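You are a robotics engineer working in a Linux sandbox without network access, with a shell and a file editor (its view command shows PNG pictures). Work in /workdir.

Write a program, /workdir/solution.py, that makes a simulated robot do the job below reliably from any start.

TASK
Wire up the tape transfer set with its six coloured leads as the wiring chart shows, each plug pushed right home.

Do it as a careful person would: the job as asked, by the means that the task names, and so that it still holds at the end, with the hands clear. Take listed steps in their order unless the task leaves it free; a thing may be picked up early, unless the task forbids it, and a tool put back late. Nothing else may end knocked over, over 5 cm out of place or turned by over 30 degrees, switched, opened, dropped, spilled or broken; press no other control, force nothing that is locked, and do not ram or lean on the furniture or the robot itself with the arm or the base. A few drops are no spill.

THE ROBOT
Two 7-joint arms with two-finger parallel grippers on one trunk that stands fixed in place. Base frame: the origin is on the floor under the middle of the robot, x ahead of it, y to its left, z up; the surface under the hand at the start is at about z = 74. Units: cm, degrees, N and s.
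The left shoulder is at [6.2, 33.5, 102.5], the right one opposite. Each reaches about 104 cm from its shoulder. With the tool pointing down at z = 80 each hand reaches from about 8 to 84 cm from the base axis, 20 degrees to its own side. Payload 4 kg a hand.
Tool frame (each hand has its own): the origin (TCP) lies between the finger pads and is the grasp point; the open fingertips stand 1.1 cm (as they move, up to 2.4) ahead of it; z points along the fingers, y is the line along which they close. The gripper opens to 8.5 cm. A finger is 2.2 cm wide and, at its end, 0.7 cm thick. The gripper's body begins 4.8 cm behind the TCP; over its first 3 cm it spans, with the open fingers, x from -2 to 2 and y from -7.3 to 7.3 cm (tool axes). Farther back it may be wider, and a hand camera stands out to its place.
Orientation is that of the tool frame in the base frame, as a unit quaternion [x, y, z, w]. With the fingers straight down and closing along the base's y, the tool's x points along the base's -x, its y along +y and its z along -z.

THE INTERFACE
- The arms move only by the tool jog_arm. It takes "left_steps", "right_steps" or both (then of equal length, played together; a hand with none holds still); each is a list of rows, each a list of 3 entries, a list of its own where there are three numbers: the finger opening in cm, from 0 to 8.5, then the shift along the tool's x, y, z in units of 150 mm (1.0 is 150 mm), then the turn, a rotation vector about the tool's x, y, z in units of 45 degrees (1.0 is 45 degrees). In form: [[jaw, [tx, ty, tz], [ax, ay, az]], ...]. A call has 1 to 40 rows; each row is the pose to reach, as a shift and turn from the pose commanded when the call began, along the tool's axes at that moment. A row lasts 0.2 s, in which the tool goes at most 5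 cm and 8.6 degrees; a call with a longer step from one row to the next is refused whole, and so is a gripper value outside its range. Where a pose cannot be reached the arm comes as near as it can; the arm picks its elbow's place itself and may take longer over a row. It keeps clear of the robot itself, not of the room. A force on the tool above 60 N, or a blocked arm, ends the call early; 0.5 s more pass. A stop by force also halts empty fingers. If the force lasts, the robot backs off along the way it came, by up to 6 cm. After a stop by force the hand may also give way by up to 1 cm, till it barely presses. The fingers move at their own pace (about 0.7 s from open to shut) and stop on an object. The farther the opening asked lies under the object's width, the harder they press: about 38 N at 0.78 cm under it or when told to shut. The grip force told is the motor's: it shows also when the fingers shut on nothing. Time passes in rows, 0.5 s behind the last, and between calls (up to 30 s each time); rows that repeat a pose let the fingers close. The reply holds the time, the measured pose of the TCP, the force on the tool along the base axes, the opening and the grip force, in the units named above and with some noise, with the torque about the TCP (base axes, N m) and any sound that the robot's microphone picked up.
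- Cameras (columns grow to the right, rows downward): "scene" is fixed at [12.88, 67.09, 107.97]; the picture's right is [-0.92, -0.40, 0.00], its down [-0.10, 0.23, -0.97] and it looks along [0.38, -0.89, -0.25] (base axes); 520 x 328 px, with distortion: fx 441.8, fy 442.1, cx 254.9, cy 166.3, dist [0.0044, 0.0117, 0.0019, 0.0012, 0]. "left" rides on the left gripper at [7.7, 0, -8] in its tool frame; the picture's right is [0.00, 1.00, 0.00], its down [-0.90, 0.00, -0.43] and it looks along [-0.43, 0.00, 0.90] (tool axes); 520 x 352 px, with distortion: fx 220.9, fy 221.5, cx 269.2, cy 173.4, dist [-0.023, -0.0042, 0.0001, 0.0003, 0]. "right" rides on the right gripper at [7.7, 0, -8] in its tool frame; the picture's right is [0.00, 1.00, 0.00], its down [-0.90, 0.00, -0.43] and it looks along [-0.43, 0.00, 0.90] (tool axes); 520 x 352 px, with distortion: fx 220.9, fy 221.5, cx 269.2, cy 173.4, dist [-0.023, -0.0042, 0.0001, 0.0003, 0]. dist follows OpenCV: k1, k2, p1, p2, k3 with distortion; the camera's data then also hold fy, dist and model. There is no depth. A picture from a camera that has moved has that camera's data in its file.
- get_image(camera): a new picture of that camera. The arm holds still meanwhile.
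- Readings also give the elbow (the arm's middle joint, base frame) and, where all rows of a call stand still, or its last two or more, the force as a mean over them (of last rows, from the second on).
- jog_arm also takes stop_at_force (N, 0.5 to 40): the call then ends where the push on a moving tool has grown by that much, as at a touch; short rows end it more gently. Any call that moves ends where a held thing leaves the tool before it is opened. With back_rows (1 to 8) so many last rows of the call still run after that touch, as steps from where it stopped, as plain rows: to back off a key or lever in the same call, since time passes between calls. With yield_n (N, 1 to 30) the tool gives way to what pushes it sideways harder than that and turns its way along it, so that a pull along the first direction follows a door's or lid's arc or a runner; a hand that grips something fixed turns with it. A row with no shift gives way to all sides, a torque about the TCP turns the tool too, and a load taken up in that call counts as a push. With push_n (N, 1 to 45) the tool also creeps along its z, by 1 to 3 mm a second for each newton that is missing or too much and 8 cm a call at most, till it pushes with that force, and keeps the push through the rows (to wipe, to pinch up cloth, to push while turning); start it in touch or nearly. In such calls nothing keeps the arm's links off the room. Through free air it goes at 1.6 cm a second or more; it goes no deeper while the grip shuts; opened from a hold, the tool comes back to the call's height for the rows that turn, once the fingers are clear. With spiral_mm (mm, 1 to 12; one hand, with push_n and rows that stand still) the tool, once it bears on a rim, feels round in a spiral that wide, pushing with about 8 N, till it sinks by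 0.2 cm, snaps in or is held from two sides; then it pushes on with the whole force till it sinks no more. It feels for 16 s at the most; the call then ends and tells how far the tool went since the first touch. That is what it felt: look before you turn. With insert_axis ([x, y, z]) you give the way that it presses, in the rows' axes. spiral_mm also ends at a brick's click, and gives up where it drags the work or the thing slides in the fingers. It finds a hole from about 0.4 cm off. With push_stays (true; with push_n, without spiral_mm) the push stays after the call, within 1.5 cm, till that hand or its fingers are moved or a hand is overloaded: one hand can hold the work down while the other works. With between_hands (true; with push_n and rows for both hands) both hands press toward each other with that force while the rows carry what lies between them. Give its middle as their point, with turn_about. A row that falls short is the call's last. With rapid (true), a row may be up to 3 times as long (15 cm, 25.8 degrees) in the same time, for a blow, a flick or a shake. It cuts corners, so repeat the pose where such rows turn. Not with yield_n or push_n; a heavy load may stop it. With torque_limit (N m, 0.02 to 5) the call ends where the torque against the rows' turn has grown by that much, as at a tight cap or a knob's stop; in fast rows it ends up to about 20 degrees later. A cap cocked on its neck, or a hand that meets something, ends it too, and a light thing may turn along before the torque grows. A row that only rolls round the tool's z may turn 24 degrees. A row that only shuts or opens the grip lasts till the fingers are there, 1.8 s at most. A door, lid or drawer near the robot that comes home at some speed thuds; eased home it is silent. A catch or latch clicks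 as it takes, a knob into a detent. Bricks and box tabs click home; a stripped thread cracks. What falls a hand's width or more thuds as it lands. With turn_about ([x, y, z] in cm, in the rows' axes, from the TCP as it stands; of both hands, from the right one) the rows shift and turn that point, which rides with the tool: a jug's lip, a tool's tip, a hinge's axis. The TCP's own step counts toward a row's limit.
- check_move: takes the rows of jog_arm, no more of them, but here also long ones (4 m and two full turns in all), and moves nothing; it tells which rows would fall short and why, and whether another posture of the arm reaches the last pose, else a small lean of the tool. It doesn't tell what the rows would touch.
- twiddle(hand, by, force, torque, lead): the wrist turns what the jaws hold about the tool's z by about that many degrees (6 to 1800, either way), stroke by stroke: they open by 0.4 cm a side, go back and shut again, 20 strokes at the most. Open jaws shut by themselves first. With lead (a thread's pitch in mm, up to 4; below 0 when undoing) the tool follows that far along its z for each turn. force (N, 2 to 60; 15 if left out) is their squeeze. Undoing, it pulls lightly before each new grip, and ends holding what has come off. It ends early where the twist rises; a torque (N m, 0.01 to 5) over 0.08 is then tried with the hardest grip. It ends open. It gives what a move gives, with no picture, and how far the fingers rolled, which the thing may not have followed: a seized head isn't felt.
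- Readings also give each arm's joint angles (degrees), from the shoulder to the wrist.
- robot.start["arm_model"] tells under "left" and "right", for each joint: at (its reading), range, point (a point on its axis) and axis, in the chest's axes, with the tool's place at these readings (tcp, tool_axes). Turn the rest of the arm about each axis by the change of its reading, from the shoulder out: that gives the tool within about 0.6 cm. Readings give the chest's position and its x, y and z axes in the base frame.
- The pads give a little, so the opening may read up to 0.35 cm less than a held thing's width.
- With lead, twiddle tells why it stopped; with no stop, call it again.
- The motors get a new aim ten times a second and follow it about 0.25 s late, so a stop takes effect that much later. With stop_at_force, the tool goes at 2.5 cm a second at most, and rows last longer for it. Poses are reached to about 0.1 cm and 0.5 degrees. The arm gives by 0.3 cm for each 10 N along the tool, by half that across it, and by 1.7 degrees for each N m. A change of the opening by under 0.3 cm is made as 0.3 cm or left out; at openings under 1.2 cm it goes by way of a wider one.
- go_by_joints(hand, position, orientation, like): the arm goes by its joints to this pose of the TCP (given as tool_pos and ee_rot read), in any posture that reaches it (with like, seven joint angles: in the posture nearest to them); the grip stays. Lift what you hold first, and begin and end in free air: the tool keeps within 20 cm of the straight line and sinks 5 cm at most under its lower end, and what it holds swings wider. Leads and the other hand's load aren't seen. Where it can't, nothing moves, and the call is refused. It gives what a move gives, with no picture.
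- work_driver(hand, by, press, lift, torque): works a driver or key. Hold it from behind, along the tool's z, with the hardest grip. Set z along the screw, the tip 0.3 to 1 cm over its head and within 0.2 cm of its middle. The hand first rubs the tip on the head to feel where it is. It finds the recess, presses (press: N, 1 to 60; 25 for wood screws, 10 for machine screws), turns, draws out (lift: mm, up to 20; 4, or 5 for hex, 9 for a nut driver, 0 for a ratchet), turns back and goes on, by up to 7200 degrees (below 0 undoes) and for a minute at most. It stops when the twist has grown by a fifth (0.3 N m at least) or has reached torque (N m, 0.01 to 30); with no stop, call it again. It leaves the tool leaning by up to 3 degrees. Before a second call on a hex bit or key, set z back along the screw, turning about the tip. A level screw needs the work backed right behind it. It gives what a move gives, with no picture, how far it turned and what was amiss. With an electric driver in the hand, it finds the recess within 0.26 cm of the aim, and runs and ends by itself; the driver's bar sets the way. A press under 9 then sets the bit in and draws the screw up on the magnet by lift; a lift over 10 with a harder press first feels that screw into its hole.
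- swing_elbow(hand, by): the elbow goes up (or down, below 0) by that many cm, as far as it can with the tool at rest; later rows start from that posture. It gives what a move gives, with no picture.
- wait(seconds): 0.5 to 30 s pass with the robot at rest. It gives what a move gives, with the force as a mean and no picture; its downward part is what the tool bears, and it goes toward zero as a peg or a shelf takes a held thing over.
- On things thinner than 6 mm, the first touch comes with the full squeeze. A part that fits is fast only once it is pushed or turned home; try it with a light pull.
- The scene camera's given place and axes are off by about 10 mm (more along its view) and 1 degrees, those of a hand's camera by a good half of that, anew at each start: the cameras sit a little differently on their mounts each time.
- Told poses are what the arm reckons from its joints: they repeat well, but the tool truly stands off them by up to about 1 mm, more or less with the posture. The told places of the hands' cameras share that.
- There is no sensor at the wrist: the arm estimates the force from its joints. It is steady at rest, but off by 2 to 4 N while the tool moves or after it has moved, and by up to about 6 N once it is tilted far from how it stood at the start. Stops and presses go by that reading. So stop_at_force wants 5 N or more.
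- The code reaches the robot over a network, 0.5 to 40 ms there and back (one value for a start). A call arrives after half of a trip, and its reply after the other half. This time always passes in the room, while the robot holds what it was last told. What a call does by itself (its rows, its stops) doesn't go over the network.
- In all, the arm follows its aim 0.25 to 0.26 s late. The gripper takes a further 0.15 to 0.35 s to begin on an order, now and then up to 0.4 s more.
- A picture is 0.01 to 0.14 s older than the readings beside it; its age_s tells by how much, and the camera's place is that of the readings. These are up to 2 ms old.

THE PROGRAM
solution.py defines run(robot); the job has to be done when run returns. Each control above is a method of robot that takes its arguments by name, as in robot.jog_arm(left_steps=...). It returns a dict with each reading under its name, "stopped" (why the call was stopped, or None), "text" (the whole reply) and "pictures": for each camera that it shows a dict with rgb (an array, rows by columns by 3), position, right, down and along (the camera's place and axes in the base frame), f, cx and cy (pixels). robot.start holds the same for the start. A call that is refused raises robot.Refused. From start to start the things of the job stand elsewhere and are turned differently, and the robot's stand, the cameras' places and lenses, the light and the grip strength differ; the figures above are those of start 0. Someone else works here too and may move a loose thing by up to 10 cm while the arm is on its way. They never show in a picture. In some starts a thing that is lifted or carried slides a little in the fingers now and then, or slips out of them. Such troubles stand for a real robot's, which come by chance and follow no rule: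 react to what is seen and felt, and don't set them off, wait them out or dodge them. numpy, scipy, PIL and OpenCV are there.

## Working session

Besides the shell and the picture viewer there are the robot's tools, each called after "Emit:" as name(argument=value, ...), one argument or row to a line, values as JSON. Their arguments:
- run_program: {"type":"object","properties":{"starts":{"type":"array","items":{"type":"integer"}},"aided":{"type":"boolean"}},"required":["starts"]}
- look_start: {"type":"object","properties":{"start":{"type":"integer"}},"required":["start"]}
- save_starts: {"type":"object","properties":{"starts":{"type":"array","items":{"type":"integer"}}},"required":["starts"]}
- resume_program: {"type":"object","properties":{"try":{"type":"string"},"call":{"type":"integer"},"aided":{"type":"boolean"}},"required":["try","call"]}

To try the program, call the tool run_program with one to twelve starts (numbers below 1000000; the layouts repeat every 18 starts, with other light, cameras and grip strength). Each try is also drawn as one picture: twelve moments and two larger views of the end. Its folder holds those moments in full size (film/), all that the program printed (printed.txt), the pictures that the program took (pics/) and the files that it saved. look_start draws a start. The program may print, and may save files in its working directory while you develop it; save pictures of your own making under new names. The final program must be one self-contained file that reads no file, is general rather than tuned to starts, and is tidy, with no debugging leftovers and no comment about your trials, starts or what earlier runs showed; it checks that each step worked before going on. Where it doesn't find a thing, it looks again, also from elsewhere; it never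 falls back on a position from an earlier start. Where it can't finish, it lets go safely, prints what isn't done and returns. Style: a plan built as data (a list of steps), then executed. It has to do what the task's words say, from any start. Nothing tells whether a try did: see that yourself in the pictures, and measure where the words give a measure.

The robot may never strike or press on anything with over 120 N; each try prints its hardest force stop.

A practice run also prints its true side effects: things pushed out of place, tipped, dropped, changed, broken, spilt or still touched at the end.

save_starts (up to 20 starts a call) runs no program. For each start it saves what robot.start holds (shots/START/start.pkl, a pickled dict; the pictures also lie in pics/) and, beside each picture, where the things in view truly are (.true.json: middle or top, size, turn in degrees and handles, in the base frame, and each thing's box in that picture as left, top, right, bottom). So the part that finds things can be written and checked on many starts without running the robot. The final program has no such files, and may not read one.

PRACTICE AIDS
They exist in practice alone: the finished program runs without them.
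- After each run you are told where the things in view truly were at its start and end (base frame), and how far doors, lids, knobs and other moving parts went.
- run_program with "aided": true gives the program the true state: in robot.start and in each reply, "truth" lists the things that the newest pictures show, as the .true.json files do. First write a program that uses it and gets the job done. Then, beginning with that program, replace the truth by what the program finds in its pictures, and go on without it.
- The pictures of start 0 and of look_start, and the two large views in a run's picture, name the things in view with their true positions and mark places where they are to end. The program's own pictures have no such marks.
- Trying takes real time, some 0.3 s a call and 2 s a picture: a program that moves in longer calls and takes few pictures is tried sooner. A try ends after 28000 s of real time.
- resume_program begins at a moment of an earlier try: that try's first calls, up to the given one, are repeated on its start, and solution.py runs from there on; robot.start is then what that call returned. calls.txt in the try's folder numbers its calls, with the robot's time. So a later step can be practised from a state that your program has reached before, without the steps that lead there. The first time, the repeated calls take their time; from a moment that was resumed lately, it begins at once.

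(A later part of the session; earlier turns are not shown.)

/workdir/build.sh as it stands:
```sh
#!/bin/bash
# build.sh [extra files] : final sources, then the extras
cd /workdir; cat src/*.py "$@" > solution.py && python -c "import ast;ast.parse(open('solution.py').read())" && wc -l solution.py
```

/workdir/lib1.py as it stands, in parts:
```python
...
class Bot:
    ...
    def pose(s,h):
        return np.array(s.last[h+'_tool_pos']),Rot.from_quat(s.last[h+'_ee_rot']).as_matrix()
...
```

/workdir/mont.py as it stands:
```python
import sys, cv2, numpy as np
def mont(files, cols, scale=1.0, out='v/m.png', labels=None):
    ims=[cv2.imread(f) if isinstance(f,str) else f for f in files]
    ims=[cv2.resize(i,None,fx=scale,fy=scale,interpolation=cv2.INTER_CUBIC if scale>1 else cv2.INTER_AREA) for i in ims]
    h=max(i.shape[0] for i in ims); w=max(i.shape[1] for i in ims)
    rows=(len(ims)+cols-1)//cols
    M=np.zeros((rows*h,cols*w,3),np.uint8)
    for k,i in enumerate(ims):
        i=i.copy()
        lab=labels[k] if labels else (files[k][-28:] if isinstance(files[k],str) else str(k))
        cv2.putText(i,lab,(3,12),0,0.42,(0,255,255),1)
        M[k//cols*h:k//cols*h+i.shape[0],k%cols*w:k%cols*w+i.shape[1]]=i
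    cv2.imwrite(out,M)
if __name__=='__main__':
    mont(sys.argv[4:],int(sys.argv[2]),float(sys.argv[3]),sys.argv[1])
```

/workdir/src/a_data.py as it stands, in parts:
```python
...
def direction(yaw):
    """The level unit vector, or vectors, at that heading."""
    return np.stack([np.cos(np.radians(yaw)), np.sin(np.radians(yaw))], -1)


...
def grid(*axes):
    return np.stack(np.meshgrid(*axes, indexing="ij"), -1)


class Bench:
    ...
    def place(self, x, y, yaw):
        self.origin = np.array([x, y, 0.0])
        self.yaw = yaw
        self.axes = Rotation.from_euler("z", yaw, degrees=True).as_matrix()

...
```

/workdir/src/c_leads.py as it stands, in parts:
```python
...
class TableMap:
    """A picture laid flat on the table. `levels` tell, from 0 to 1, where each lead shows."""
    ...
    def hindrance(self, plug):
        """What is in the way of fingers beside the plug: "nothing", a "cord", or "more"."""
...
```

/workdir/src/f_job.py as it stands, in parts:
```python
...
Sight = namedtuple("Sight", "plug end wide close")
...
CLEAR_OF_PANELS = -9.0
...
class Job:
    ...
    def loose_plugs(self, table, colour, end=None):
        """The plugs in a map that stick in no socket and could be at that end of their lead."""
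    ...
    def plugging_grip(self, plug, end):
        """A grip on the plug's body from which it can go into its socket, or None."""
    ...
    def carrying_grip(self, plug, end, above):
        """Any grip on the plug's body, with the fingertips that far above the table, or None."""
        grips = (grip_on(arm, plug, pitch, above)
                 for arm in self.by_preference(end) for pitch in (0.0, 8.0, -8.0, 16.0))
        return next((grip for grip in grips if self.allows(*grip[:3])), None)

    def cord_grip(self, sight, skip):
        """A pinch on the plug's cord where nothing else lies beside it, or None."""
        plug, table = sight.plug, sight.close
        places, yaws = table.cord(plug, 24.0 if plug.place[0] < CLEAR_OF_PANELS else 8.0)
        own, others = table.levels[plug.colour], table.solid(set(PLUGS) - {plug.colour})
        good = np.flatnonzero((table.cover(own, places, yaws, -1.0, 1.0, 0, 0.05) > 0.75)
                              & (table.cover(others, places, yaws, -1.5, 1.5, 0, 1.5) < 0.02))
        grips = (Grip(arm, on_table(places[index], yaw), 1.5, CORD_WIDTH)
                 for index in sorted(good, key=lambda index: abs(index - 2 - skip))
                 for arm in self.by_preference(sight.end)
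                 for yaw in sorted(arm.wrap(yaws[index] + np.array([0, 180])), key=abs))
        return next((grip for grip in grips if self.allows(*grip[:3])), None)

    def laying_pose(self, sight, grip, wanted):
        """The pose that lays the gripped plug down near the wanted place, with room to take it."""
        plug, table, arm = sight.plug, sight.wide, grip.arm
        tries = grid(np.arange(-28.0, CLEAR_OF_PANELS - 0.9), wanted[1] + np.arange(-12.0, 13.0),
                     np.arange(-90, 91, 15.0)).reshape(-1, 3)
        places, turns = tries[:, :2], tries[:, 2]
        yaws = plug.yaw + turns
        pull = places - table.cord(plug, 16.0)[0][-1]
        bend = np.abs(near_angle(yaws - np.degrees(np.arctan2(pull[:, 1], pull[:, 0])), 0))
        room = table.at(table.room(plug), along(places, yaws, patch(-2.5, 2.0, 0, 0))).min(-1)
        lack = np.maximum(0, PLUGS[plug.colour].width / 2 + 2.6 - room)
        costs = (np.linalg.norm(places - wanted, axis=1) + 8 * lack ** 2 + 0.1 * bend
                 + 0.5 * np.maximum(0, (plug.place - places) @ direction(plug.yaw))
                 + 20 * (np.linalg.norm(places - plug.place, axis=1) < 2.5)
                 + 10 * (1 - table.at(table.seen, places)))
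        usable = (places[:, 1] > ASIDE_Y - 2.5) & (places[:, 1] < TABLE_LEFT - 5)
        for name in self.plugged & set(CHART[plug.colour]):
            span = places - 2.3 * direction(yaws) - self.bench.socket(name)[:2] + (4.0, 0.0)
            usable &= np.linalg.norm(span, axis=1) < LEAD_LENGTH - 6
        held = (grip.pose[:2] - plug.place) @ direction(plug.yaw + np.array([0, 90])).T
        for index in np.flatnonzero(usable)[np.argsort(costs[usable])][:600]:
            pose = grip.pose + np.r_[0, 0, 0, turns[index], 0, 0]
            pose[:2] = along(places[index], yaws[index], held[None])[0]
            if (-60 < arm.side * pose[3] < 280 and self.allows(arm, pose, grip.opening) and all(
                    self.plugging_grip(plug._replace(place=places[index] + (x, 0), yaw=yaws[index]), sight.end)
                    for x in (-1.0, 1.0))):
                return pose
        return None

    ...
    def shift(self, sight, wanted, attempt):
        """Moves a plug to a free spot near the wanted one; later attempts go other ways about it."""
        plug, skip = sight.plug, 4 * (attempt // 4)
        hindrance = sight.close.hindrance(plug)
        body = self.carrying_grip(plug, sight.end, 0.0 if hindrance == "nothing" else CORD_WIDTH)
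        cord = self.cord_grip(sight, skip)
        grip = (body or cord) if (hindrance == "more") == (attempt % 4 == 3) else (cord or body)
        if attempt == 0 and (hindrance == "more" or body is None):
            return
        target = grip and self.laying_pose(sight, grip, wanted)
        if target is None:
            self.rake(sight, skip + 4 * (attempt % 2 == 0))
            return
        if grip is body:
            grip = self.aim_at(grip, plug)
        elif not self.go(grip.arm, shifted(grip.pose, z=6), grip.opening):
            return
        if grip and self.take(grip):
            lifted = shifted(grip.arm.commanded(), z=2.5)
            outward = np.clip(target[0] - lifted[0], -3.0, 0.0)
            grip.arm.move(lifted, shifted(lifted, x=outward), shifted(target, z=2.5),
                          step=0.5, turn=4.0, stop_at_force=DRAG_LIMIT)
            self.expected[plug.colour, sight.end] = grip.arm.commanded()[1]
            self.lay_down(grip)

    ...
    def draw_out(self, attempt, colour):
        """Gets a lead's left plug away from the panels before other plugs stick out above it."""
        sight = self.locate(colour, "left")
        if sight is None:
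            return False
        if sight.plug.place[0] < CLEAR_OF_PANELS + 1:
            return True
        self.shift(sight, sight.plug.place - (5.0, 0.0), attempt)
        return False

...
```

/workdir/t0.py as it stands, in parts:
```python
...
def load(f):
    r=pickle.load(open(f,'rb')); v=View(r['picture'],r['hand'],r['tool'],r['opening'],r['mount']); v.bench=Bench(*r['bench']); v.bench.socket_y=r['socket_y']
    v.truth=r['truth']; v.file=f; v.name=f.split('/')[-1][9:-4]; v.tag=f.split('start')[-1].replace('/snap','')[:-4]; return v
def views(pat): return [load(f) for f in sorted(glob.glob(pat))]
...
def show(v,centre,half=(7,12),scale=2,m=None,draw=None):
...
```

```bash
cd /workdir && grep -h " travel " runs/013_start2*/out.txt | sed 's/.* w \([-0-9.]*\) .*/\1/' | awk '$1<0.5' | sort | uniq -c | sort -k2 -n | tr '\n' ';' | sed 's/  */ /g'; cat > tplan.py <<'E'
from t0 import *
class R: start=pickle.load(open('shots/0/start.pkl','rb'))
def job_for(v,plugged=()):
    j=Job(R); j.bench.place(*v.bench.origin[:2],v.bench.yaw); j.bench.socket_y=v.bench.socket_y; j.plugged=set(plugged); return j
def plan(run,w,c,col,end,wanted=None,plugged=()):
    vw,vc=(views('runs/%s/snap_%03d_*'%(run,n))[0] for n in (w,c)); j=job_for(vc,plugged); t=time.time()
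    mw,mc=TableMap(vw,vw.bench),TableMap(vc,vc.bench); p=j.loose_plugs(mc,col,end)[0]; s=Sight(p,end,mw,mc)
    body,cord=j.carrying_grip(p,end,0),j.cord_grip(s,0); W=p.place if wanted is None else np.array(wanted)
    T=[j.laying_pose(s,g,W) if g else None for g in (body,cord)]
    print(run,col,p.place,round(p.yaw),mc.hindrance(p),[g and g.pose[:4] for g in (j.plugging_grip(p,end),body,cord)],T,'%.1f s'%(time.time()-t))
    def draw(im,px,m):
        for g,tt,k in zip((body,cord),T,((255,0,255),(0,128,255))):
            for q in (g and g.pose,tt):
                if q is not None: cv2.arrowedLine(im,px(q[:2]),px(q[:2]+2*direction(q[3])),k,2)
    return show(vw,(-15,(p.place[1]+W[1])/2),(15,25),1,m=mw,draw=draw)[:,:500]
if __name__=='__main__':
    ims=[plan('013_start20',75,76,'yellow','right',plugged=['player VIDEO OUT']),plan('013_start20',81,82,'yellow','right',plugged=['player VIDEO OUT']),plan('013_start30',59,60,'red','left'),
     plan('013_start18',84,85,'blue','left'),plan('013_start18',102,103,'grey','right',plugged=['converter PICTURE']),plan('013_start18',14,15,'grey','right',(-12,-76))]
    cv2.imwrite('v/m.png',np.vstack([np.hstack(ims[:3]),np.hstack(ims[3:])]))
E
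python tplan.py 2>&1 | sed 's/array//g; s/  */ /g' | cut -c1-330
```

```text
 215 0.0;013_start20 yellow [-10.66 -40.09] -93 cord [([-10.62, -39.45, 76.53, -93.24]), ([-10.64, -39.79, 76.4 , -93.24]), ([-12.97, -16.74, 76.4 , -77.24])] [([ -27.84, -31.84, 76.4 , -123.24, 0. , 0. ]), ([ -18.33, -10.71, 76.4 , -107.24, 0. , 0. ])] 1.0 s
013_start20 yellow [-15.89 -37.35] -105 cord [([ -15.72, -36.74, 76.53, -105.15]), ([ -15.81, -37.07, 76.4 , -105.15]), ([-16.03, -13.47, 76.4 , -89.15])] [([ -27.85, -31.1 , 76.4 , -120.15, 0. , 0. ]), ([ -21.96, -8.25, 76.4 , -104.15, 0. , 0. ])] 1.3 s
013_start30 red [-19.89 9.51] 81 nothing [None, ([-19.88, 9.55, 76.53, 81.25]), ([-20.74, 4.28, 76.4 , -98.75])] [([-16.99, 9.55, 76.53, 81.25, -8. , 0. ]), ([-17.85, 3.28, 76.4 , -98.75, 0. , 0. ])] 1.3 s
013_start18 blue [-15.16 -27.87] 90 more [([-15.16, -28.5 , 76.53, 89.9 ]), ([-15.16, -28.17, 76.4 , 89.9 ]), ([-15.64, -42.73, 76.4 , -94.1 ])] [([-10.08, -28.16, 76.4 , 74.9 , 0. , 0. ]), ([ -14.31, -42.1 , 76.4 , -109.1 , 0. , 0. ])] 1.3 s
013_start18 grey [-14.69 -19.68] -14 cord [([-15.93, -19.37, 76.64, -14.13]), ([-14.98, -19.61, 76.4 , -14.13]), ([-22.7 , -17.58, 76.4 , -6.13])] [([-11.26, -9.84, 76.4 , 30.87, 0. , 0. ]), ([-18.14, -13.86, 76.4 , 38.87, 0. , 0. ])] 1.5 s
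013_start18 grey [-10.54 -51.79] -95 nothing [([-10.43, -50.52, 76.64, -95.03]), ([-10.51, -51.49, 76.4 , -95.03]), ([-10.14, -47.71, 76.4 , -99.03])] [([-11.97, -75.7 , 76.4 , -95.03, 0. , 0. ]), ([-11.6 , -71.92, 76.4 , -99.03, 0. , 0. ])] 1.4 s
```

View /workdir/v/m.png

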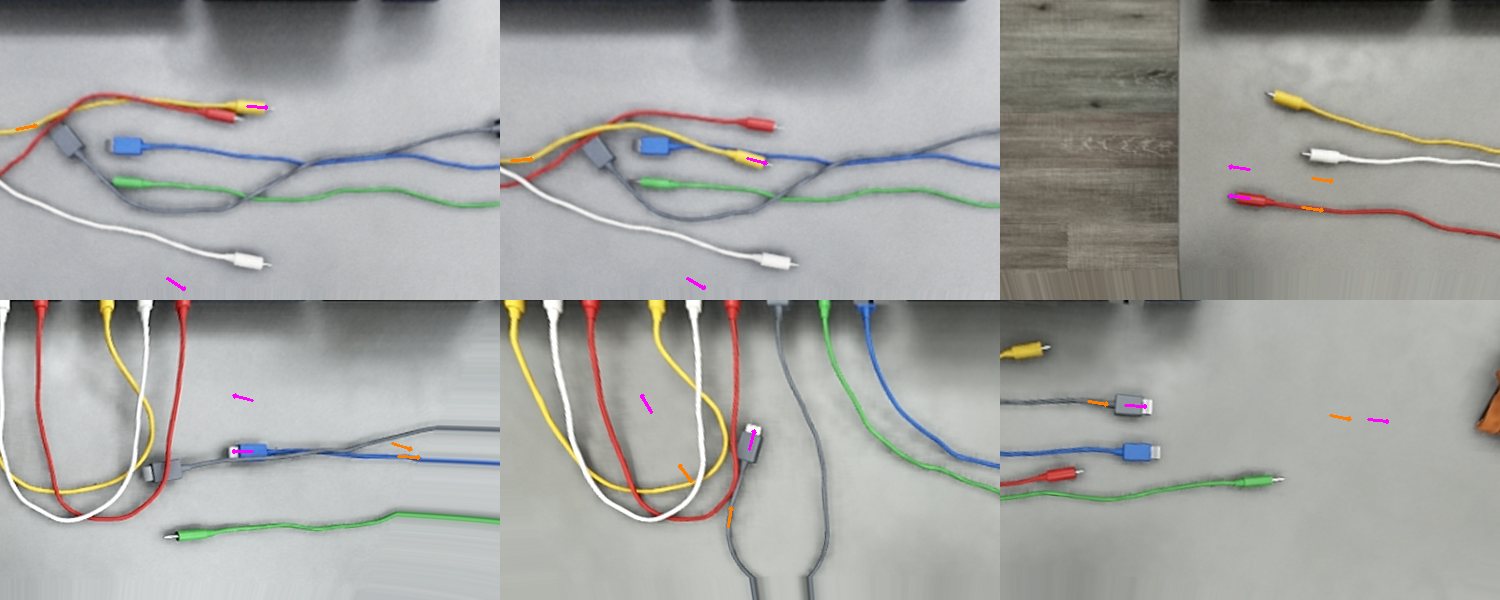

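```bash
cd /workdir && python - <<'E'
s=open('src/f_job.py').read()
s=s.replace("tries = grid(np.arange(-28.0, CLEAR_OF_PANELS - 0.9), wanted","tries = grid(np.arange(-28.0, -5.0), wanted")
s=s.replace('''        costs = (np.linalg.norm(places - wanted, axis=1) + 8 * lack ** 2 + 0.1 * bend
''','''        held = (grip.pose[:2] - plug.place) @ direction(plug.yaw + np.array([0, 90])).T
        costs = (np.linalg.norm(places - wanted, axis=1) + 8 * lack ** 2 + 0.1 * bend
                 + 0.02 * np.linalg.norm(held) * np.abs(turns)
                 + (1.0 if self.plugged else 3.0) * np.maximum(0, places[:, 0] - CLEAR_OF_PANELS + 1)
''')
s=s.replace('''        held = (grip.pose[:2] - plug.place) @ direction(plug.yaw + np.array([0, 90])).T
        for index''','''        for index''')
s=s.replace('''        target = grip and self.laying_pose(sight, grip, wanted)
''','''        leash = grip.pose[:2] - plug.place if grip else np.zeros(2)
        if np.linalg.norm(leash) > 8:  # from so far back, the plug can only be pulled
            wanted = plug.place + 9 * leash / np.linalg.norm(leash)
        target = grip and self.laying_pose(sight, grip, wanted)
''')
s=s.replace('''        if sight.plug.place[0] < CLEAR_OF_PANELS + 1:
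            return True
        self.shift(sight, sight.plug.place - (5.0, 0.0), attempt)''','''        if sight.plug.place[0] < CLEAR_OF_PANELS + 1.5:
            return True
        self.shift(sight, np.array([CLEAR_OF_PANELS - 3, sight.plug.place[1]]), attempt)''')
s=s.replace("+ (1.0 if self.plugged else 3.0) * np.maximum(0, places[:, 0] - CLEAR_OF_PANELS + 1)","+ 2 * np.maximum(0, places[:, 0] - CLEAR_OF_PANELS)")
open('src/f_job.py','w').write(s)
E
python tplan.py 2>&1 | sed 's/array//g; s/  */ /g' | cut -c1-330 | head -4; ./build.sh dev.py
```

```text
013_start20 yellow [-10.66 -40.09] -93 cord [([-10.62, -39.45, 76.53, -93.24]), ([-10.64, -39.79, 76.4 , -93.24]), ([-12.97, -16.74, 76.4 , -77.24])] [([ -7.98, -39.79, 76.4 , -93.24, 0. , 0. ]), ([-10.32, -16.74, 76.4 , -77.24, 0. , 0. ])] 1.4 s
013_start20 yellow [-15.89 -37.35] -105 cord [([ -15.72, -36.74, 76.53, -105.15]), ([ -15.81, -37.07, 76.4 , -105.15]), ([-16.03, -13.47, 76.4 , -89.15])] [([ -8.08, -39.06, 76.4 , -75.15, 0. , 0. ]), ([ -9.14, -15.47, 76.4 , -89.15, 0. , 0. ])] 1.3 s
013_start30 red [-19.89 9.51] 81 nothing [None, ([-19.88, 9.55, 76.53, 81.25]), ([-20.74, 4.28, 76.4 , -98.75])] [([-16.99, 9.55, 76.53, 81.25, -8. , 0. ]), ([-17.85, 3.28, 76.4 , -98.75, 0. , 0. ])] 1.3 s
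013_start18 blue [-15.16 -27.87] 90 more [([-15.16, -28.5 , 76.53, 89.9 ]), ([-15.16, -28.17, 76.4 , 89.9 ]), ([-15.64, -42.73, 76.4 , -94.1 ])] [([-10.08, -28.16, 76.4 , 74.9 , 0. , 0. ]), ([-11.49, -41.73, 76.4 , -94.1 , 0. , 0. ])] 1.3 s
1236 solution.py
```

Emit:
run_program(
  starts=[18,19,20,21,22,23,24,28,29,30,33,34],
  aided=true,
)

```text
start 18: the program ran to its end; ended at 1546 s after 1009 calls; force stops 0; side effects: none; picture: runs/015_start18/film.png
truly, at the start (base frame, cm): yellow lead middle [42.8, -9.7, 74.4]; yellow plug middle [39.1, 14.1, 74.6], turned 8.0 degrees; yellow plug middle [46.4, -33.6, 74.6], turned -171.0 degrees; white lead middle [21.2, -18.5, 74.3]; white plug middle [20.3, 5.7, 74.6], turned 2.0 degrees; white plug middle [21.9, -42.6, 74.6], turned -178.0 degrees; red lead middle [30.6, -13.1, 74.3]; red plug middle [26.9, 10.8, 74.6], turned 9.0 degrees; red plug middle [34.0, -37.0, 74.6], turned -171.0 degrees; grey lead middle [42.6, -19.6, 74.3]; grey plug middle [44.4, 4.5, 74.5], turned -4.0 degrees; grey plug middle [40.9, -43.6, 74.5], turned 176.0 degrees; green lead middle [31.0, -32.4, 74.2]; green plug middle [27.2, -8.4, 74.5], turned 15.0 degrees; green plug middle [33.4, -56.7, 74.5], turned -175.0 degrees; blue lead middle [36.8, -20.3, 74.2]
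truly, at the end (base frame, cm): yellow lead middle [38.0, -0.1, 76.1]; yellow plug middle [50.0, 8.1, 78.0], turned -91.0 degrees; yellow plug middle [50.0, -4.5, 78.0], turned -89.0 degrees; white lead middle [37.7, -2.1, 76.1]; white plug middle [50.1, 4.7, 78.0], turned -90.0 degrees; white plug middle [50.0, -7.9, 78.0], turned -90.0 degrees; red lead middle [37.7, -3.8, 75.9]; red plug middle [50.1, 1.3, 78.0], turned -90.0 degrees; red plug middle [50.1, -11.3, 78.0], turned -90.0 degrees; grey lead middle [38.4, -30.6, 75.0]; grey plug middle [50.1, -15.5, 78.0], turned -90.0 degrees; grey plug middle [41.9, -52.6, 74.6], turned -156.0 degrees; green lead middle [34.4, -28.6, 75.1]; green plug middle [50.4, -19.5, 78.0], turned -90.0 degrees; green plug middle [40.2, -44.6, 74.6], turned -119.0 degrees; blue lead middle [40.8, -39.1, 75.7]
not done: plug_in grey right
not done: plug_in green right

start 19: the program ran to its end; ended at 1752 s after 985 calls; force stops 0; side effects: none; picture: runs/015_start19/film.png
truly, at the start (base frame, cm): yellow lead middle [38.2, 6.3, 74.3]; yellow plug middle [36.0, 30.4, 74.6], turned 5.0 degrees; yellow plug middle [40.3, -17.8, 74.6], turned -175.0 degrees; white lead middle [26.6, -3.8, 74.4]; white plug middle [24.5, 20.0, 74.6], turned 2.0 degrees; white plug middle [35.5, -25.3, 74.6], turned -139.0 degrees; red lead middle [36.5, -4.6, 74.3]; red plug middle [34.4, 19.5, 74.6], turned 4.0 degrees; red plug middle [38.1, -28.6, 74.6], turned -176.0 degrees; grey lead middle [46.2, -17.4, 74.3]; grey plug middle [46.6, 6.7, 74.5], turned -1.0 degrees; grey plug middle [45.8, -41.5, 74.5], turned 179.0 degrees; green lead middle [26.4, -18.2, 74.2]; green plug middle [27.0, 6.1, 74.5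], turned -1.0 degrees; green plug middle [25.8, -42.6, 74.5], turned 179.0 degrees; blue lead middle [34.8, -13.6, 74.3]
truly, at the end (base frame, cm): yellow lead middle [38.2, 10.2, 75.7]; yellow plug middle [50.0, 18.1, 78.0], turned -91.0 degrees; yellow plug middle [50.1, 5.5, 78.0], turned -89.0 degrees; white lead middle [37.7, 8.5, 75.9]; white plug middle [50.1, 14.7, 78.0], turned -90.0 degrees; white plug middle [50.1, 2.1, 78.0], turned -91.0 degrees; red lead middle [38.9, 1.7, 75.7]; red plug middle [50.1, 11.3, 78.0], turned -90.0 degrees; red plug middle [50.1, -1.3, 78.0], turned -90.0 degrees; grey lead middle [38.1, -13.9, 75.7]; grey plug middle [50.1, -5.5, 78.0], turned -90.0 degrees; grey plug middle [50.1, -22.5, 77.9], turned -90.0 degrees; green lead middle [30.4, -11.5, 75.1]; green plug middle [50.3, -9.5, 78.0], turned -90.0 degrees; green plug middle [24.3, -28.4, 74.5], turned -163.0 degrees; blue lead middle [38.9, -25.2, 75.7]
not done: pull_aside green
not done: plug_in green right

start 20: the program ran to its end; ended at 1274 s after 824 calls; force stops 0; side effects: none; picture: runs/015_start20/film.png
truly, at the start (base frame, cm): yellow lead middle [52.7, -2.6, 74.3]; yellow plug middle [54.6, 21.5, 74.6], turned -3.0 degrees; yellow plug middle [48.9, -26.4, 74.6], turned 166.0 degrees; white lead middle [32.5, -4.8, 74.3]; white plug middle [34.2, 19.3, 74.6], turned -4.0 degrees; white plug middle [30.5, -28.9, 74.6], turned 176.0 degrees; red lead middle [47.9, 0.1, 74.3]; red plug middle [48.6, 24.2, 74.6], turned -2.0 degrees; red plug middle [47.0, -24.0, 74.6], turned 178.0 degrees; grey lead middle [54.0, -13.8, 74.3]; grey plug middle [55.4, 10.3, 74.7], turned -1.0 degrees; grey plug middle [52.4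, -37.9, 74.5], turned 177.0 degrees; green lead middle [39.9, -0.1, 74.2]; green plug middle [40.4, 24.2, 74.5], turned -1.0 degrees; green plug middle [39.4, -24.4, 74.5], turned 179.0 degrees; blue lead middle [43.3, -10.6, 74.2]
truly, at the end (base frame, cm): yellow lead middle [43.2, 9.2, 76.0]; yellow plug middle [55.1, 18.1, 78.0], turned -90.0 degrees; yellow plug middle [55.1, 5.5, 78.0], turned -89.0 degrees; white lead middle [43.0, 6.7, 75.7]; white plug middle [55.1, 14.7, 78.0], turned -90.0 degrees; white plug middle [55.1, 2.1, 78.0], turned -90.0 degrees; red lead middle [42.6, 5.4, 76.1]; red plug middle [55.0, 11.3, 78.0], turned -91.0 degrees; red plug middle [55.1, -1.3, 78.1], turned -91.0 degrees; grey lead middle [43.8, -15.9, 75.7]; grey plug middle [55.1, -5.5, 78.0], turned -90.0 degrees; grey plug middle [55.0, -22.6, 78.0], turned -87.0 degrees; green lead middle [43.1, -18.1, 75.9]; green plug middle [55.3, -9.5, 78.0], turned -90.0 degrees; green plug middle [55.3, -27.5, 78.0], turned -90.0 degrees; blue lead middle [43.8, -25.7, 75.9]

start 21: the program ran to its end; ended at 1283 s after 848 calls; force stops 0; side effects: none; picture: runs/015_start21/film.png
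truly, at the start (base frame, cm): yellow lead middle [58.8, 4.1, 74.3]; yellow plug middle [62.8, 27.8, 74.6], turned -13.0 degrees; yellow plug middle [57.4, -19.9, 74.6], turned -177.0 degrees; white lead middle [38.6, 3.6, 74.3]; white plug middle [40.8, 27.6, 74.6], turned -6.0 degrees; white plug middle [36.2, -20.4, 74.6], turned 174.0 degrees; red lead middle [48.3, 3.0, 74.4]; red plug middle [48.6, 27.1, 74.6], turned -2.0 degrees; red plug middle [45.7, -20.9, 74.6], turned 175.0 degrees; grey lead middle [62.3, -3.2, 74.3]; grey plug middle [64.8, 20.7, 74.5], turned -9.0 degrees; grey plug middle [61.3, -27.3, 74.5], turned 179.0 degrees; green lead middle [48.8, -15.0, 74.2]; green plug middle [42.9, 8.4, 74.5], turned 5.0 degrees; green plug middle [56.0, -38.2, 74.5], turned -165.0 degrees; blue lead middle [52.0, -3.3, 74.2]
truly, at the end (base frame, cm): yellow lead middle [53.1, 14.9, 76.0]; yellow plug middle [65.1, 23.1, 78.0], turned -90.0 degrees; yellow plug middle [65.1, 10.5, 78.0], turned -90.0 degrees; white lead middle [52.7, 14.7, 76.1]; white plug middle [65.1, 19.7, 78.0], turned -90.0 degrees; white plug middle [65.1, 7.1, 78.0], turned -90.0 degrees; red lead middle [52.7, 9.1, 75.9]; red plug middle [65.1, 16.3, 78.0], turned -90.0 degrees; red plug middle [65.1, 3.7, 78.0], turned -90.0 degrees; grey lead middle [53.8, -11.8, 75.9]; grey plug middle [65.1, -0.5, 78.0], turned -88.0 degrees; grey plug middle [65.1, -17.5, 78.0], turned -90.0 degrees; green lead middle [53.4, -13.1, 75.7]; green plug middle [65.3, -4.5, 78.0], turned -90.0 degrees; green plug middle [65.3, -22.5, 78.0], turned -90.0 degrees; blue lead middle [54.1, -20.2, 75.9]

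start 22: the program ran to its end; ended at 897 s after 589 calls; force stops 0; side effects: none; picture: runs/015_start22/film.png
truly, at the start (base frame, cm): yellow lead middle [44.0, -11.8, 74.3]; yellow plug middle [43.0, 12.3, 74.6], turned 2.0 degrees; yellow plug middle [44.9, -36.0, 74.6], turned -178.0 degrees; white lead middle [33.4, -9.9, 74.3]; white plug middle [30.0, 14.0, 74.6], turned 8.0 degrees; white plug middle [36.6, -33.8, 74.6], turned -172.0 degrees; red lead middle [35.5, -2.5, 74.3]; red plug middle [31.9, 21.3, 74.6], turned 8.0 degrees; red plug middle [39.0, -26.4, 74.6], turned -172.0 degrees; grey lead middle [50.1, -21.2, 74.3]; grey plug middle [51.0, 2.9, 74.5], turned -2.0 degrees; grey plug middle [49.3, -45.3, 74.5], turned 178.0 degrees; green lead middle [30.7, -25.2, 74.2]; green plug middle [26.4, -1.2, 74.5], turned 10.0 degrees; green plug middle [35.1, -49.2, 74.5], turned -170.0 degrees; blue lead middle [41.9, -19.9, 74.2]
truly, at the end (base frame, cm): yellow lead middle [43.3, 4.4, 75.9]; yellow plug middle [55.1, 13.1, 78.0], turned -90.0 degrees; yellow plug middle [55.1, 0.5, 78.0], turned -90.0 degrees; white lead middle [42.6, 3.8, 76.1]; white plug middle [55.1, 9.7, 78.0], turned -91.0 degrees; white plug middle [55.1, -2.9, 78.0], turned -89.0 degrees; red lead middle [42.5, 0.0, 75.8]; red plug middle [55.1, 6.3, 78.0], turned -90.0 degrees; red plug middle [55.1, -6.3, 77.9], turned -90.0 degrees; grey lead middle [43.7, -20.9, 75.7]; grey plug middle [55.1, -10.5, 78.0], turned -90.0 degrees; grey plug middle [55.1, -27.5, 78.0], turned -90.0 degrees; green lead middle [43.2, -23.0, 75.9]; green plug middle [55.3, -14.5, 78.0], turned -90.0 degrees; green plug middle [55.4, -32.5, 78.0], turned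 -90.0 degrees; blue lead middle [43.9, -30.0, 75.9]

start 23: the program ran to its end; ended at 3854 s after 2437 calls; force stops 1, the hardest at 60 N; side effects: none; picture: runs/015_start23/film.png
truly, at the start (base frame, cm): yellow lead middle [43.2, -14.3, 74.6]; yellow plug middle [45.5, 9.6, 74.6], turned -2.0 degrees; yellow plug middle [41.1, -38.3, 74.6], turned -175.0 degrees; white lead middle [26.3, -14.5, 74.3]; white plug middle [21.1, 9.0, 74.6], turned 12.0 degrees; white plug middle [31.4, -38.1, 74.6], turned -168.0 degrees; red lead middle [33.7, -7.6, 74.3]; red plug middle [35.6, 16.5, 74.6], turned -5.0 degrees; red plug middle [31.7, -31.6, 74.6], turned 175.0 degrees; grey lead middle [43.5, -21.5, 74.3]; grey plug middle [43.2, 2.6, 74.5], turned 0.0 degrees; grey plug middle [45.9, -45.2, 74.6], turned -163.0 degrees; green lead middle [32.1, -28.1, 74.2]; green plug middle [25.6, -4.6, 74.5], turned 16.0 degrees; green plug middle [38.6, -51.5, 74.5], turned -165.0 degrees; blue lead middle [41.1, -28.7, 74.3]
truly, at the end (base frame, cm): yellow lead middle [38.1, -7.7, 75.1]; yellow plug middle [50.1, 8.1, 78.0], turned -87.0 degrees; yellow plug middle [35.1, -30.9, 74.6], turned 168.0 degrees; white lead middle [37.6, -10.4, 75.4]; white plug middle [50.1, 4.7, 78.0], turned -90.0 degrees; white plug middle [31.9, -31.9, 74.8], turned 137.0 degrees; red lead middle [36.7, -11.4, 75.1]; red plug middle [50.1, 1.3, 78.0], turned -90.0 degrees; red plug middle [33.0, -33.0, 74.8], turned 155.0 degrees; grey lead middle [38.8, -23.5, 75.1]; grey plug middle [50.1, -15.5, 78.0], turned -91.0 degrees; grey plug middle [45.9, -41.3, 74.5], turned -151.0 degrees; green lead middle [36.6, -34.4, 75.2]; green plug middle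 [50.3, -19.5, 78.0], turned -90.0 degrees; green plug middle [37.4, -56.9, 74.5], turned -162.0 degrees; blue lead middle [38.1, -29.4, 75.1]
not done: pull_aside grey
not done: pull_aside blue
not done: plug_in yellow right
not done: plug_in white right
not done: plug_in red right
not done: plug_in grey right
not done: plug_in green right
not done: plug_in blue right

start 24: the program ran to its end; ended at 946 s after 613 calls; force stops 0; side effects: none; picture: runs/015_start24/film.png
truly, at the start (base frame, cm): yellow lead middle [54.2, 6.6, 74.3]; yellow plug middle [59.1, 30.3, 74.6], turned -12.0 degrees; yellow plug middle [49.1, -17.0, 74.6], turned 168.0 degrees; white lead middle [33.1, -6.2, 74.3]; white plug middle [33.0, 18.0, 74.6], turned 0.0 degrees; white plug middle [32.9, -30.3, 74.6], turned 180.0 degrees; red lead middle [41.6, -3.0, 74.3]; red plug middle [40.5, 21.1, 74.6], turned 3.0 degrees; red plug middle [42.7, -27.2, 74.6], turned -177.0 degrees; grey lead middle [58.0, -4.4, 74.3]; grey plug middle [58.2, 19.7, 74.7], turned -2.0 degrees; grey plug middle [58.4, -28.5, 74.5], turned -179.0 degrees; green lead middle [40.3, -17.3, 74.2]; green plug middle [39.2, 7.1, 74.5], turned 3.0 degrees; green plug middle [41.4, -41.6, 74.5], turned -177.0 degrees; blue lead middle [46.6, -18.8, 74.2]
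truly, at the end (base frame, cm): yellow lead middle [48.1, 10.3, 75.8]; yellow plug middle [60.1, 18.1, 78.0], turned -90.0 degrees; yellow plug middle [60.1, 5.5, 78.0], turned -90.0 degrees; white lead middle [47.7, 9.2, 76.2]; white plug middle [60.1, 14.7, 78.0], turned -90.0 degrees; white plug middle [60.1, 2.1, 78.0], turned -90.0 degrees; red lead middle [47.6, 4.8, 76.0]; red plug middle [60.1, 11.3, 78.0], turned -90.0 degrees; red plug middle [60.1, -1.3, 78.0], turned -90.0 degrees; grey lead middle [48.1, -13.2, 75.8]; grey plug middle [60.0, -5.4, 77.9], turned -92.0 degrees; grey plug middle [60.1, -22.5, 78.0], turned -90.0 degrees; green lead middle [48.2, -18.0, 75.8]; green plug middle [60.3, -9.5, 78.0], turned -90.0 degrees; green plug middle [60.4, -27.5, 78.0], turned -90.0 degrees; blue lead middle [48.9, -25.3, 75.8]

start 28: the program ran to its end; ended at 1183 s after 712 calls; force stops 0; side effects: none; picture: runs/015_start28/film.png
truly, at the start (base frame, cm): yellow lead middle [57.9, 2.0, 74.3]; yellow plug middle [52.5, 25.6, 74.6], turned 13.0 degrees; yellow plug middle [63.3, -21.5, 74.6], turned -167.0 degrees; white lead middle [37.4, 0.6, 74.3]; white plug middle [35.9, 24.8, 74.6], turned 3.0 degrees; white plug middle [38.7, -23.5, 74.6], turned -177.0 degrees; red lead middle [42.9, 2.7, 74.3]; red plug middle [41.9, 26.8, 74.6], turned 2.0 degrees; red plug middle [43.8, -21.4, 74.6], turned -178.0 degrees; grey lead middle [63.4, -8.4, 74.3]; grey plug middle [64.7, 15.7, 74.5], turned -3.0 degrees; grey plug middle [62.0, -32.5, 74.5], turned 177.0 degrees; green lead middle [53.9, -18.4, 74.3]; green plug middle [48.6, 4.9, 74.5], turned 1.0 degrees; green plug middle [57.3, -41.9, 74.5], turned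 173.0 degrees; blue lead middle [51.3, -14.1, 74.2]
truly, at the end (base frame, cm): yellow lead middle [53.1, 9.3, 76.0]; yellow plug middle [65.1, 18.1, 78.0], turned -90.0 degrees; yellow plug middle [65.1, 5.5, 78.0], turned -90.0 degrees; white lead middle [52.6, 9.5, 75.9]; white plug middle [65.0, 14.7, 78.0], turned -91.0 degrees; white plug middle [65.0, 2.1, 78.0], turned -89.0 degrees; red lead middle [52.7, 4.7, 75.8]; red plug middle [65.1, 11.3, 78.0], turned -90.0 degrees; red plug middle [65.1, -1.3, 77.9], turned -89.0 degrees; grey lead middle [53.1, -13.1, 75.9]; grey plug middle [65.1, -5.5, 78.0], turned -90.0 degrees; grey plug middle [65.1, -22.5, 78.0], turned -90.0 degrees; green lead middle [53.1, -18.7, 75.8]; green plug middle [65.3, -9.5, 78.0], turned -90.0 degrees; green plug middle [65.3, -27.5, 78.0], turned -90.0 degrees; blue lead middle [53.8, -25.2, 75.7]

start 29: the program ran to its end; ended at 1232 s after 733 calls; force stops 0; side effects: none; picture: runs/015_start29/film.png
truly, at the start (base frame, cm): yellow lead middle [47.7, -15.9, 74.3]; yellow plug middle [46.3, 8.2, 74.6], turned 3.0 degrees; yellow plug middle [48.9, -40.0, 74.6], turned -177.0 degrees; white lead middle [33.2, -7.5, 74.3]; white plug middle [35.2, 16.6, 74.6], turned -5.0 degrees; white plug middle [31.1, -31.5, 74.6], turned 175.0 degrees; red lead middle [42.7, -19.9, 74.3]; red plug middle [41.9, 4.2, 74.6], turned 2.0 degrees; red plug middle [43.5, -44.1, 74.6], turned -178.0 degrees; grey lead middle [56.5, -18.1, 74.3]; grey plug middle [57.8, 5.9, 74.5], turned -1.0 degrees; grey plug middle [54.8, -42.1, 74.5], turned 175.0 degrees; green lead middle [35.0, -28.9, 74.2]; green plug middle [36.9, -4.6, 74.5], turned -4.0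 degrees; green plug middle [33.1, -53.1, 74.5], turned 175.0 degrees; blue lead middle [58.9, -28.5, 74.2]
truly, at the end (base frame, cm): yellow lead middle [48.3, -0.7, 75.9]; yellow plug middle [60.1, 8.1, 78.0], turned -90.0 degrees; yellow plug middle [60.1, -4.5, 78.0], turned -90.0 degrees; white lead middle [47.6, -0.8, 76.1]; white plug middle [60.1, 4.7, 78.0], turned -91.0 degrees; white plug middle [60.1, -7.9, 78.0], turned -90.0 degrees; red lead middle [47.6, -5.0, 75.9]; red plug middle [60.1, 1.3, 78.0], turned -90.0 degrees; red plug middle [60.1, -11.3, 78.0], turned -90.0 degrees; grey lead middle [48.1, -24.5, 75.9]; grey plug middle [60.1, -15.5, 78.0], turned -90.0 degrees; grey plug middle [60.1, -32.5, 78.0], turned -90.0 degrees; green lead middle [48.2, -28.8, 75.7]; green plug middle [60.3, -19.5, 78.0], turned -90.0 degrees; green plug middle [60.3, -37.5, 78.0], turned -90.0 degrees; blue lead middle [48.9, -35.1, 76.0]

start 30: the program ran to its end; ended at 2549 s after 1623 calls; force stops 0; side effects: none; picture: runs/015_start30/film.png
truly, at the start (base frame, cm): yellow lead middle [47.8, 11.4, 74.3]; yellow plug middle [46.7, 35.5, 74.6], turned 2.0 degrees; yellow plug middle [48.6, -12.7, 74.6], turned -178.0 degrees; white lead middle [31.8, 7.0, 74.5]; white plug middle [35.9, 30.3, 74.6], turned -6.0 degrees; white plug middle [19.3, -11.9, 74.7], turned 119.0 degrees; red lead middle [28.3, 13.6, 74.3]; red plug middle [31.6, 37.6, 74.6], turned -8.0 degrees; red plug middle [24.8, -10.3, 74.6], turned 172.0 degrees; grey lead middle [44.0, 3.8, 74.4]; grey plug middle [49.0, 27.4, 74.6], turned -15.0 degrees; grey plug middle [39.1, -19.7, 74.6], turned 167.0 degrees; green lead middle [29.5, -8.9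, 74.2]; green plug middle [29.4, 15.3, 74.5], turned -3.0 degrees; green plug middle [32.2, -33.1, 74.5], turned -175.0 degrees; blue lead middle [39.6, -9.6, 74.2]
truly, at the end (base frame, cm): yellow lead middle [38.0, 21.5, 76.2]; yellow plug middle [50.1, 28.1, 78.0], turned 90.0 degrees; yellow plug middle [50.1, 15.5, 78.0], turned 90.0 degrees; white lead middle [38.7, 15.1, 76.3]; white plug middle [50.1, 24.7, 78.0], turned -90.0 degrees; white plug middle [50.1, 12.1, 78.0], turned -89.0 degrees; red lead middle [38.0, 13.6, 76.1]; red plug middle [50.1, 21.3, 78.0], turned -90.0 degrees; red plug middle [50.1, 8.7, 78.0], turned -90.0 degrees; grey lead middle [36.4, 8.7, 76.2]; grey plug middle [29.6, 8.9, 75.1], turned 152.0 degrees; grey plug middle [50.1, 4.5, 78.0], turned -89.0 degrees; green lead middle [38.3, -7.6, 75.8]; green plug middle [50.3, 0.5, 78.0], turned -90.0 degrees; green plug middle [50.3, -17.5, 78.0], turned -90.0 degrees; blue lead middle [38.7, -3.6, 76.0]
not done: plug_in grey right
not done: plug_in blue right

start 33: the program ran to its end; ended at 1361 s after 844 calls; force stops 0; side effects: none; picture: runs/015_start33/film.png
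truly, at the start (base frame, cm): yellow lead middle [43.1, 11.0, 74.3]; yellow plug middle [42.3, 34.8, 74.6], turned -11.0 degrees; yellow plug middle [45.3, -12.6, 74.6], turned 173.0 degrees; white lead middle [34.2, -6.9, 74.3]; white plug middle [28.1, 16.5, 74.6], turned 14.0 degrees; white plug middle [40.1, -30.3, 74.6], turned -166.0 degrees; red lead middle [43.9, 11.2, 74.4]; red plug middle [49.6, 34.6, 74.6], turned -13.0 degrees; red plug middle [38.6, -12.3, 74.6], turned 169.0 degrees; grey lead middle [52.0, -12.1, 74.3]; grey plug middle [52.9, 11.9, 74.8], turned -6.0 degrees; grey plug middle [52.7, -36.2, 74.5], turned -180.0 degrees; green lead middle [28.8, 3.7, 74.2]; green plug middle [25.7, 27.8, 74.5], turned 7.0 degrees; green plug middle [32.0, -20.4, 74.5], turned -173.0 degrees; blue lead middle [53.2, 2.9, 74.2]
truly, at the end (base frame, cm): yellow lead middle [42.9, 15.7, 75.9]; yellow plug middle [55.1, 23.1, 78.0], turned -90.0 degrees; yellow plug middle [55.1, 10.5, 78.0], turned -89.0 degrees; white lead middle [42.7, 12.9, 75.7]; white plug middle [55.1, 19.7, 77.9], turned -91.0 degrees; white plug middle [55.1, 7.1, 78.0], turned -89.0 degrees; red lead middle [42.8, 8.8, 75.8]; red plug middle [55.1, 16.3, 78.0], turned -90.0 degrees; red plug middle [55.0, 3.7, 78.0], turned -89.0 degrees; grey lead middle [44.0, -12.2, 75.7]; grey plug middle [55.1, -0.5, 78.0], turned -89.0 degrees; grey plug middle [55.0, -17.4, 77.9], turned -93.0 degrees; green lead middle [43.2, -14.7, 75.8]; green plug middle [55.3, -4.5, 78.0], turned -90.0 degrees; green plug middle [55.3, -22.5, 78.0], turned -90.0 degrees; blue lead middle [45.2, -17.5, 76.2]
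not done: pull_aside blue

start 34: the program ran to its end; ended at 1349 s after 864 calls; force stops 1, the hardest at 60 N; side effects: none; picture: runs/015_start34/film.png
truly, at the start (base frame, cm): yellow lead middle [43.8, 11.9, 74.3]; yellow plug middle [41.4, 35.9, 74.6], turned 2.0 degrees; yellow plug middle [44.9, -12.1, 74.6], turned -180.0 degrees; white lead middle [40.7, 3.1, 74.3]; white plug middle [43.1, 27.0, 74.7], turned -3.0 degrees; white plug middle [37.0, -20.8, 74.6], turned 173.0 degrees; red lead middle [41.3, 14.3, 74.3]; red plug middle [46.2, 37.8, 74.6], turned -5.0 degrees; red plug middle [36.4, -9.2, 74.6], turned 168.0 degrees; grey lead middle [49.0, 5.1, 74.3]; grey plug middle [46.9, 29.0, 74.6], turned 11.0 degrees; grey plug middle [49.0, -19.0, 74.5], turned 179.0 degrees; green lead middle [32.6, -10.0, 74.2]; green plug middle [31.6, 14.3, 74.5], turned 2.0 degrees; green plug middle [33.7, -34.3, 74.5], turned -178.0 degrees; blue lead middle [47.1, 12.9, 74.3]
truly, at the end (base frame, cm): yellow lead middle [44.0, 20.5, 75.6]; yellow plug middle [55.0, 28.2, 78.0], turned -92.0 degrees; yellow plug middle [55.1, 15.5, 78.0], turned -87.0 degrees; white lead middle [44.2, 16.0, 76.1]; white plug middle [55.1, 24.7, 78.0], turned -91.0 degrees; white plug middle [55.1, 12.1, 78.0], turned -90.0 degrees; red lead middle [43.2, 13.5, 75.9]; red plug middle [55.0, 21.3, 78.0], turned -90.0 degrees; red plug middle [55.1, 8.7, 78.0], turned -90.0 degrees; grey lead middle [43.6, -5.6, 75.8]; grey plug middle [55.0, 4.6, 78.0], turned -93.0 degrees; grey plug middle [55.1, -12.5, 78.0], turned -90.0 degrees; green lead middle [43.4, -8.6, 75.7]; green plug middle [55.3, 0.5, 78.0], turned -90.0 degrees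; green plug middle [55.3, -17.5, 78.0], turned -90.0 degrees; blue lead middle [42.5, -15.4, 75.0]
not done: plug_in blue left
```

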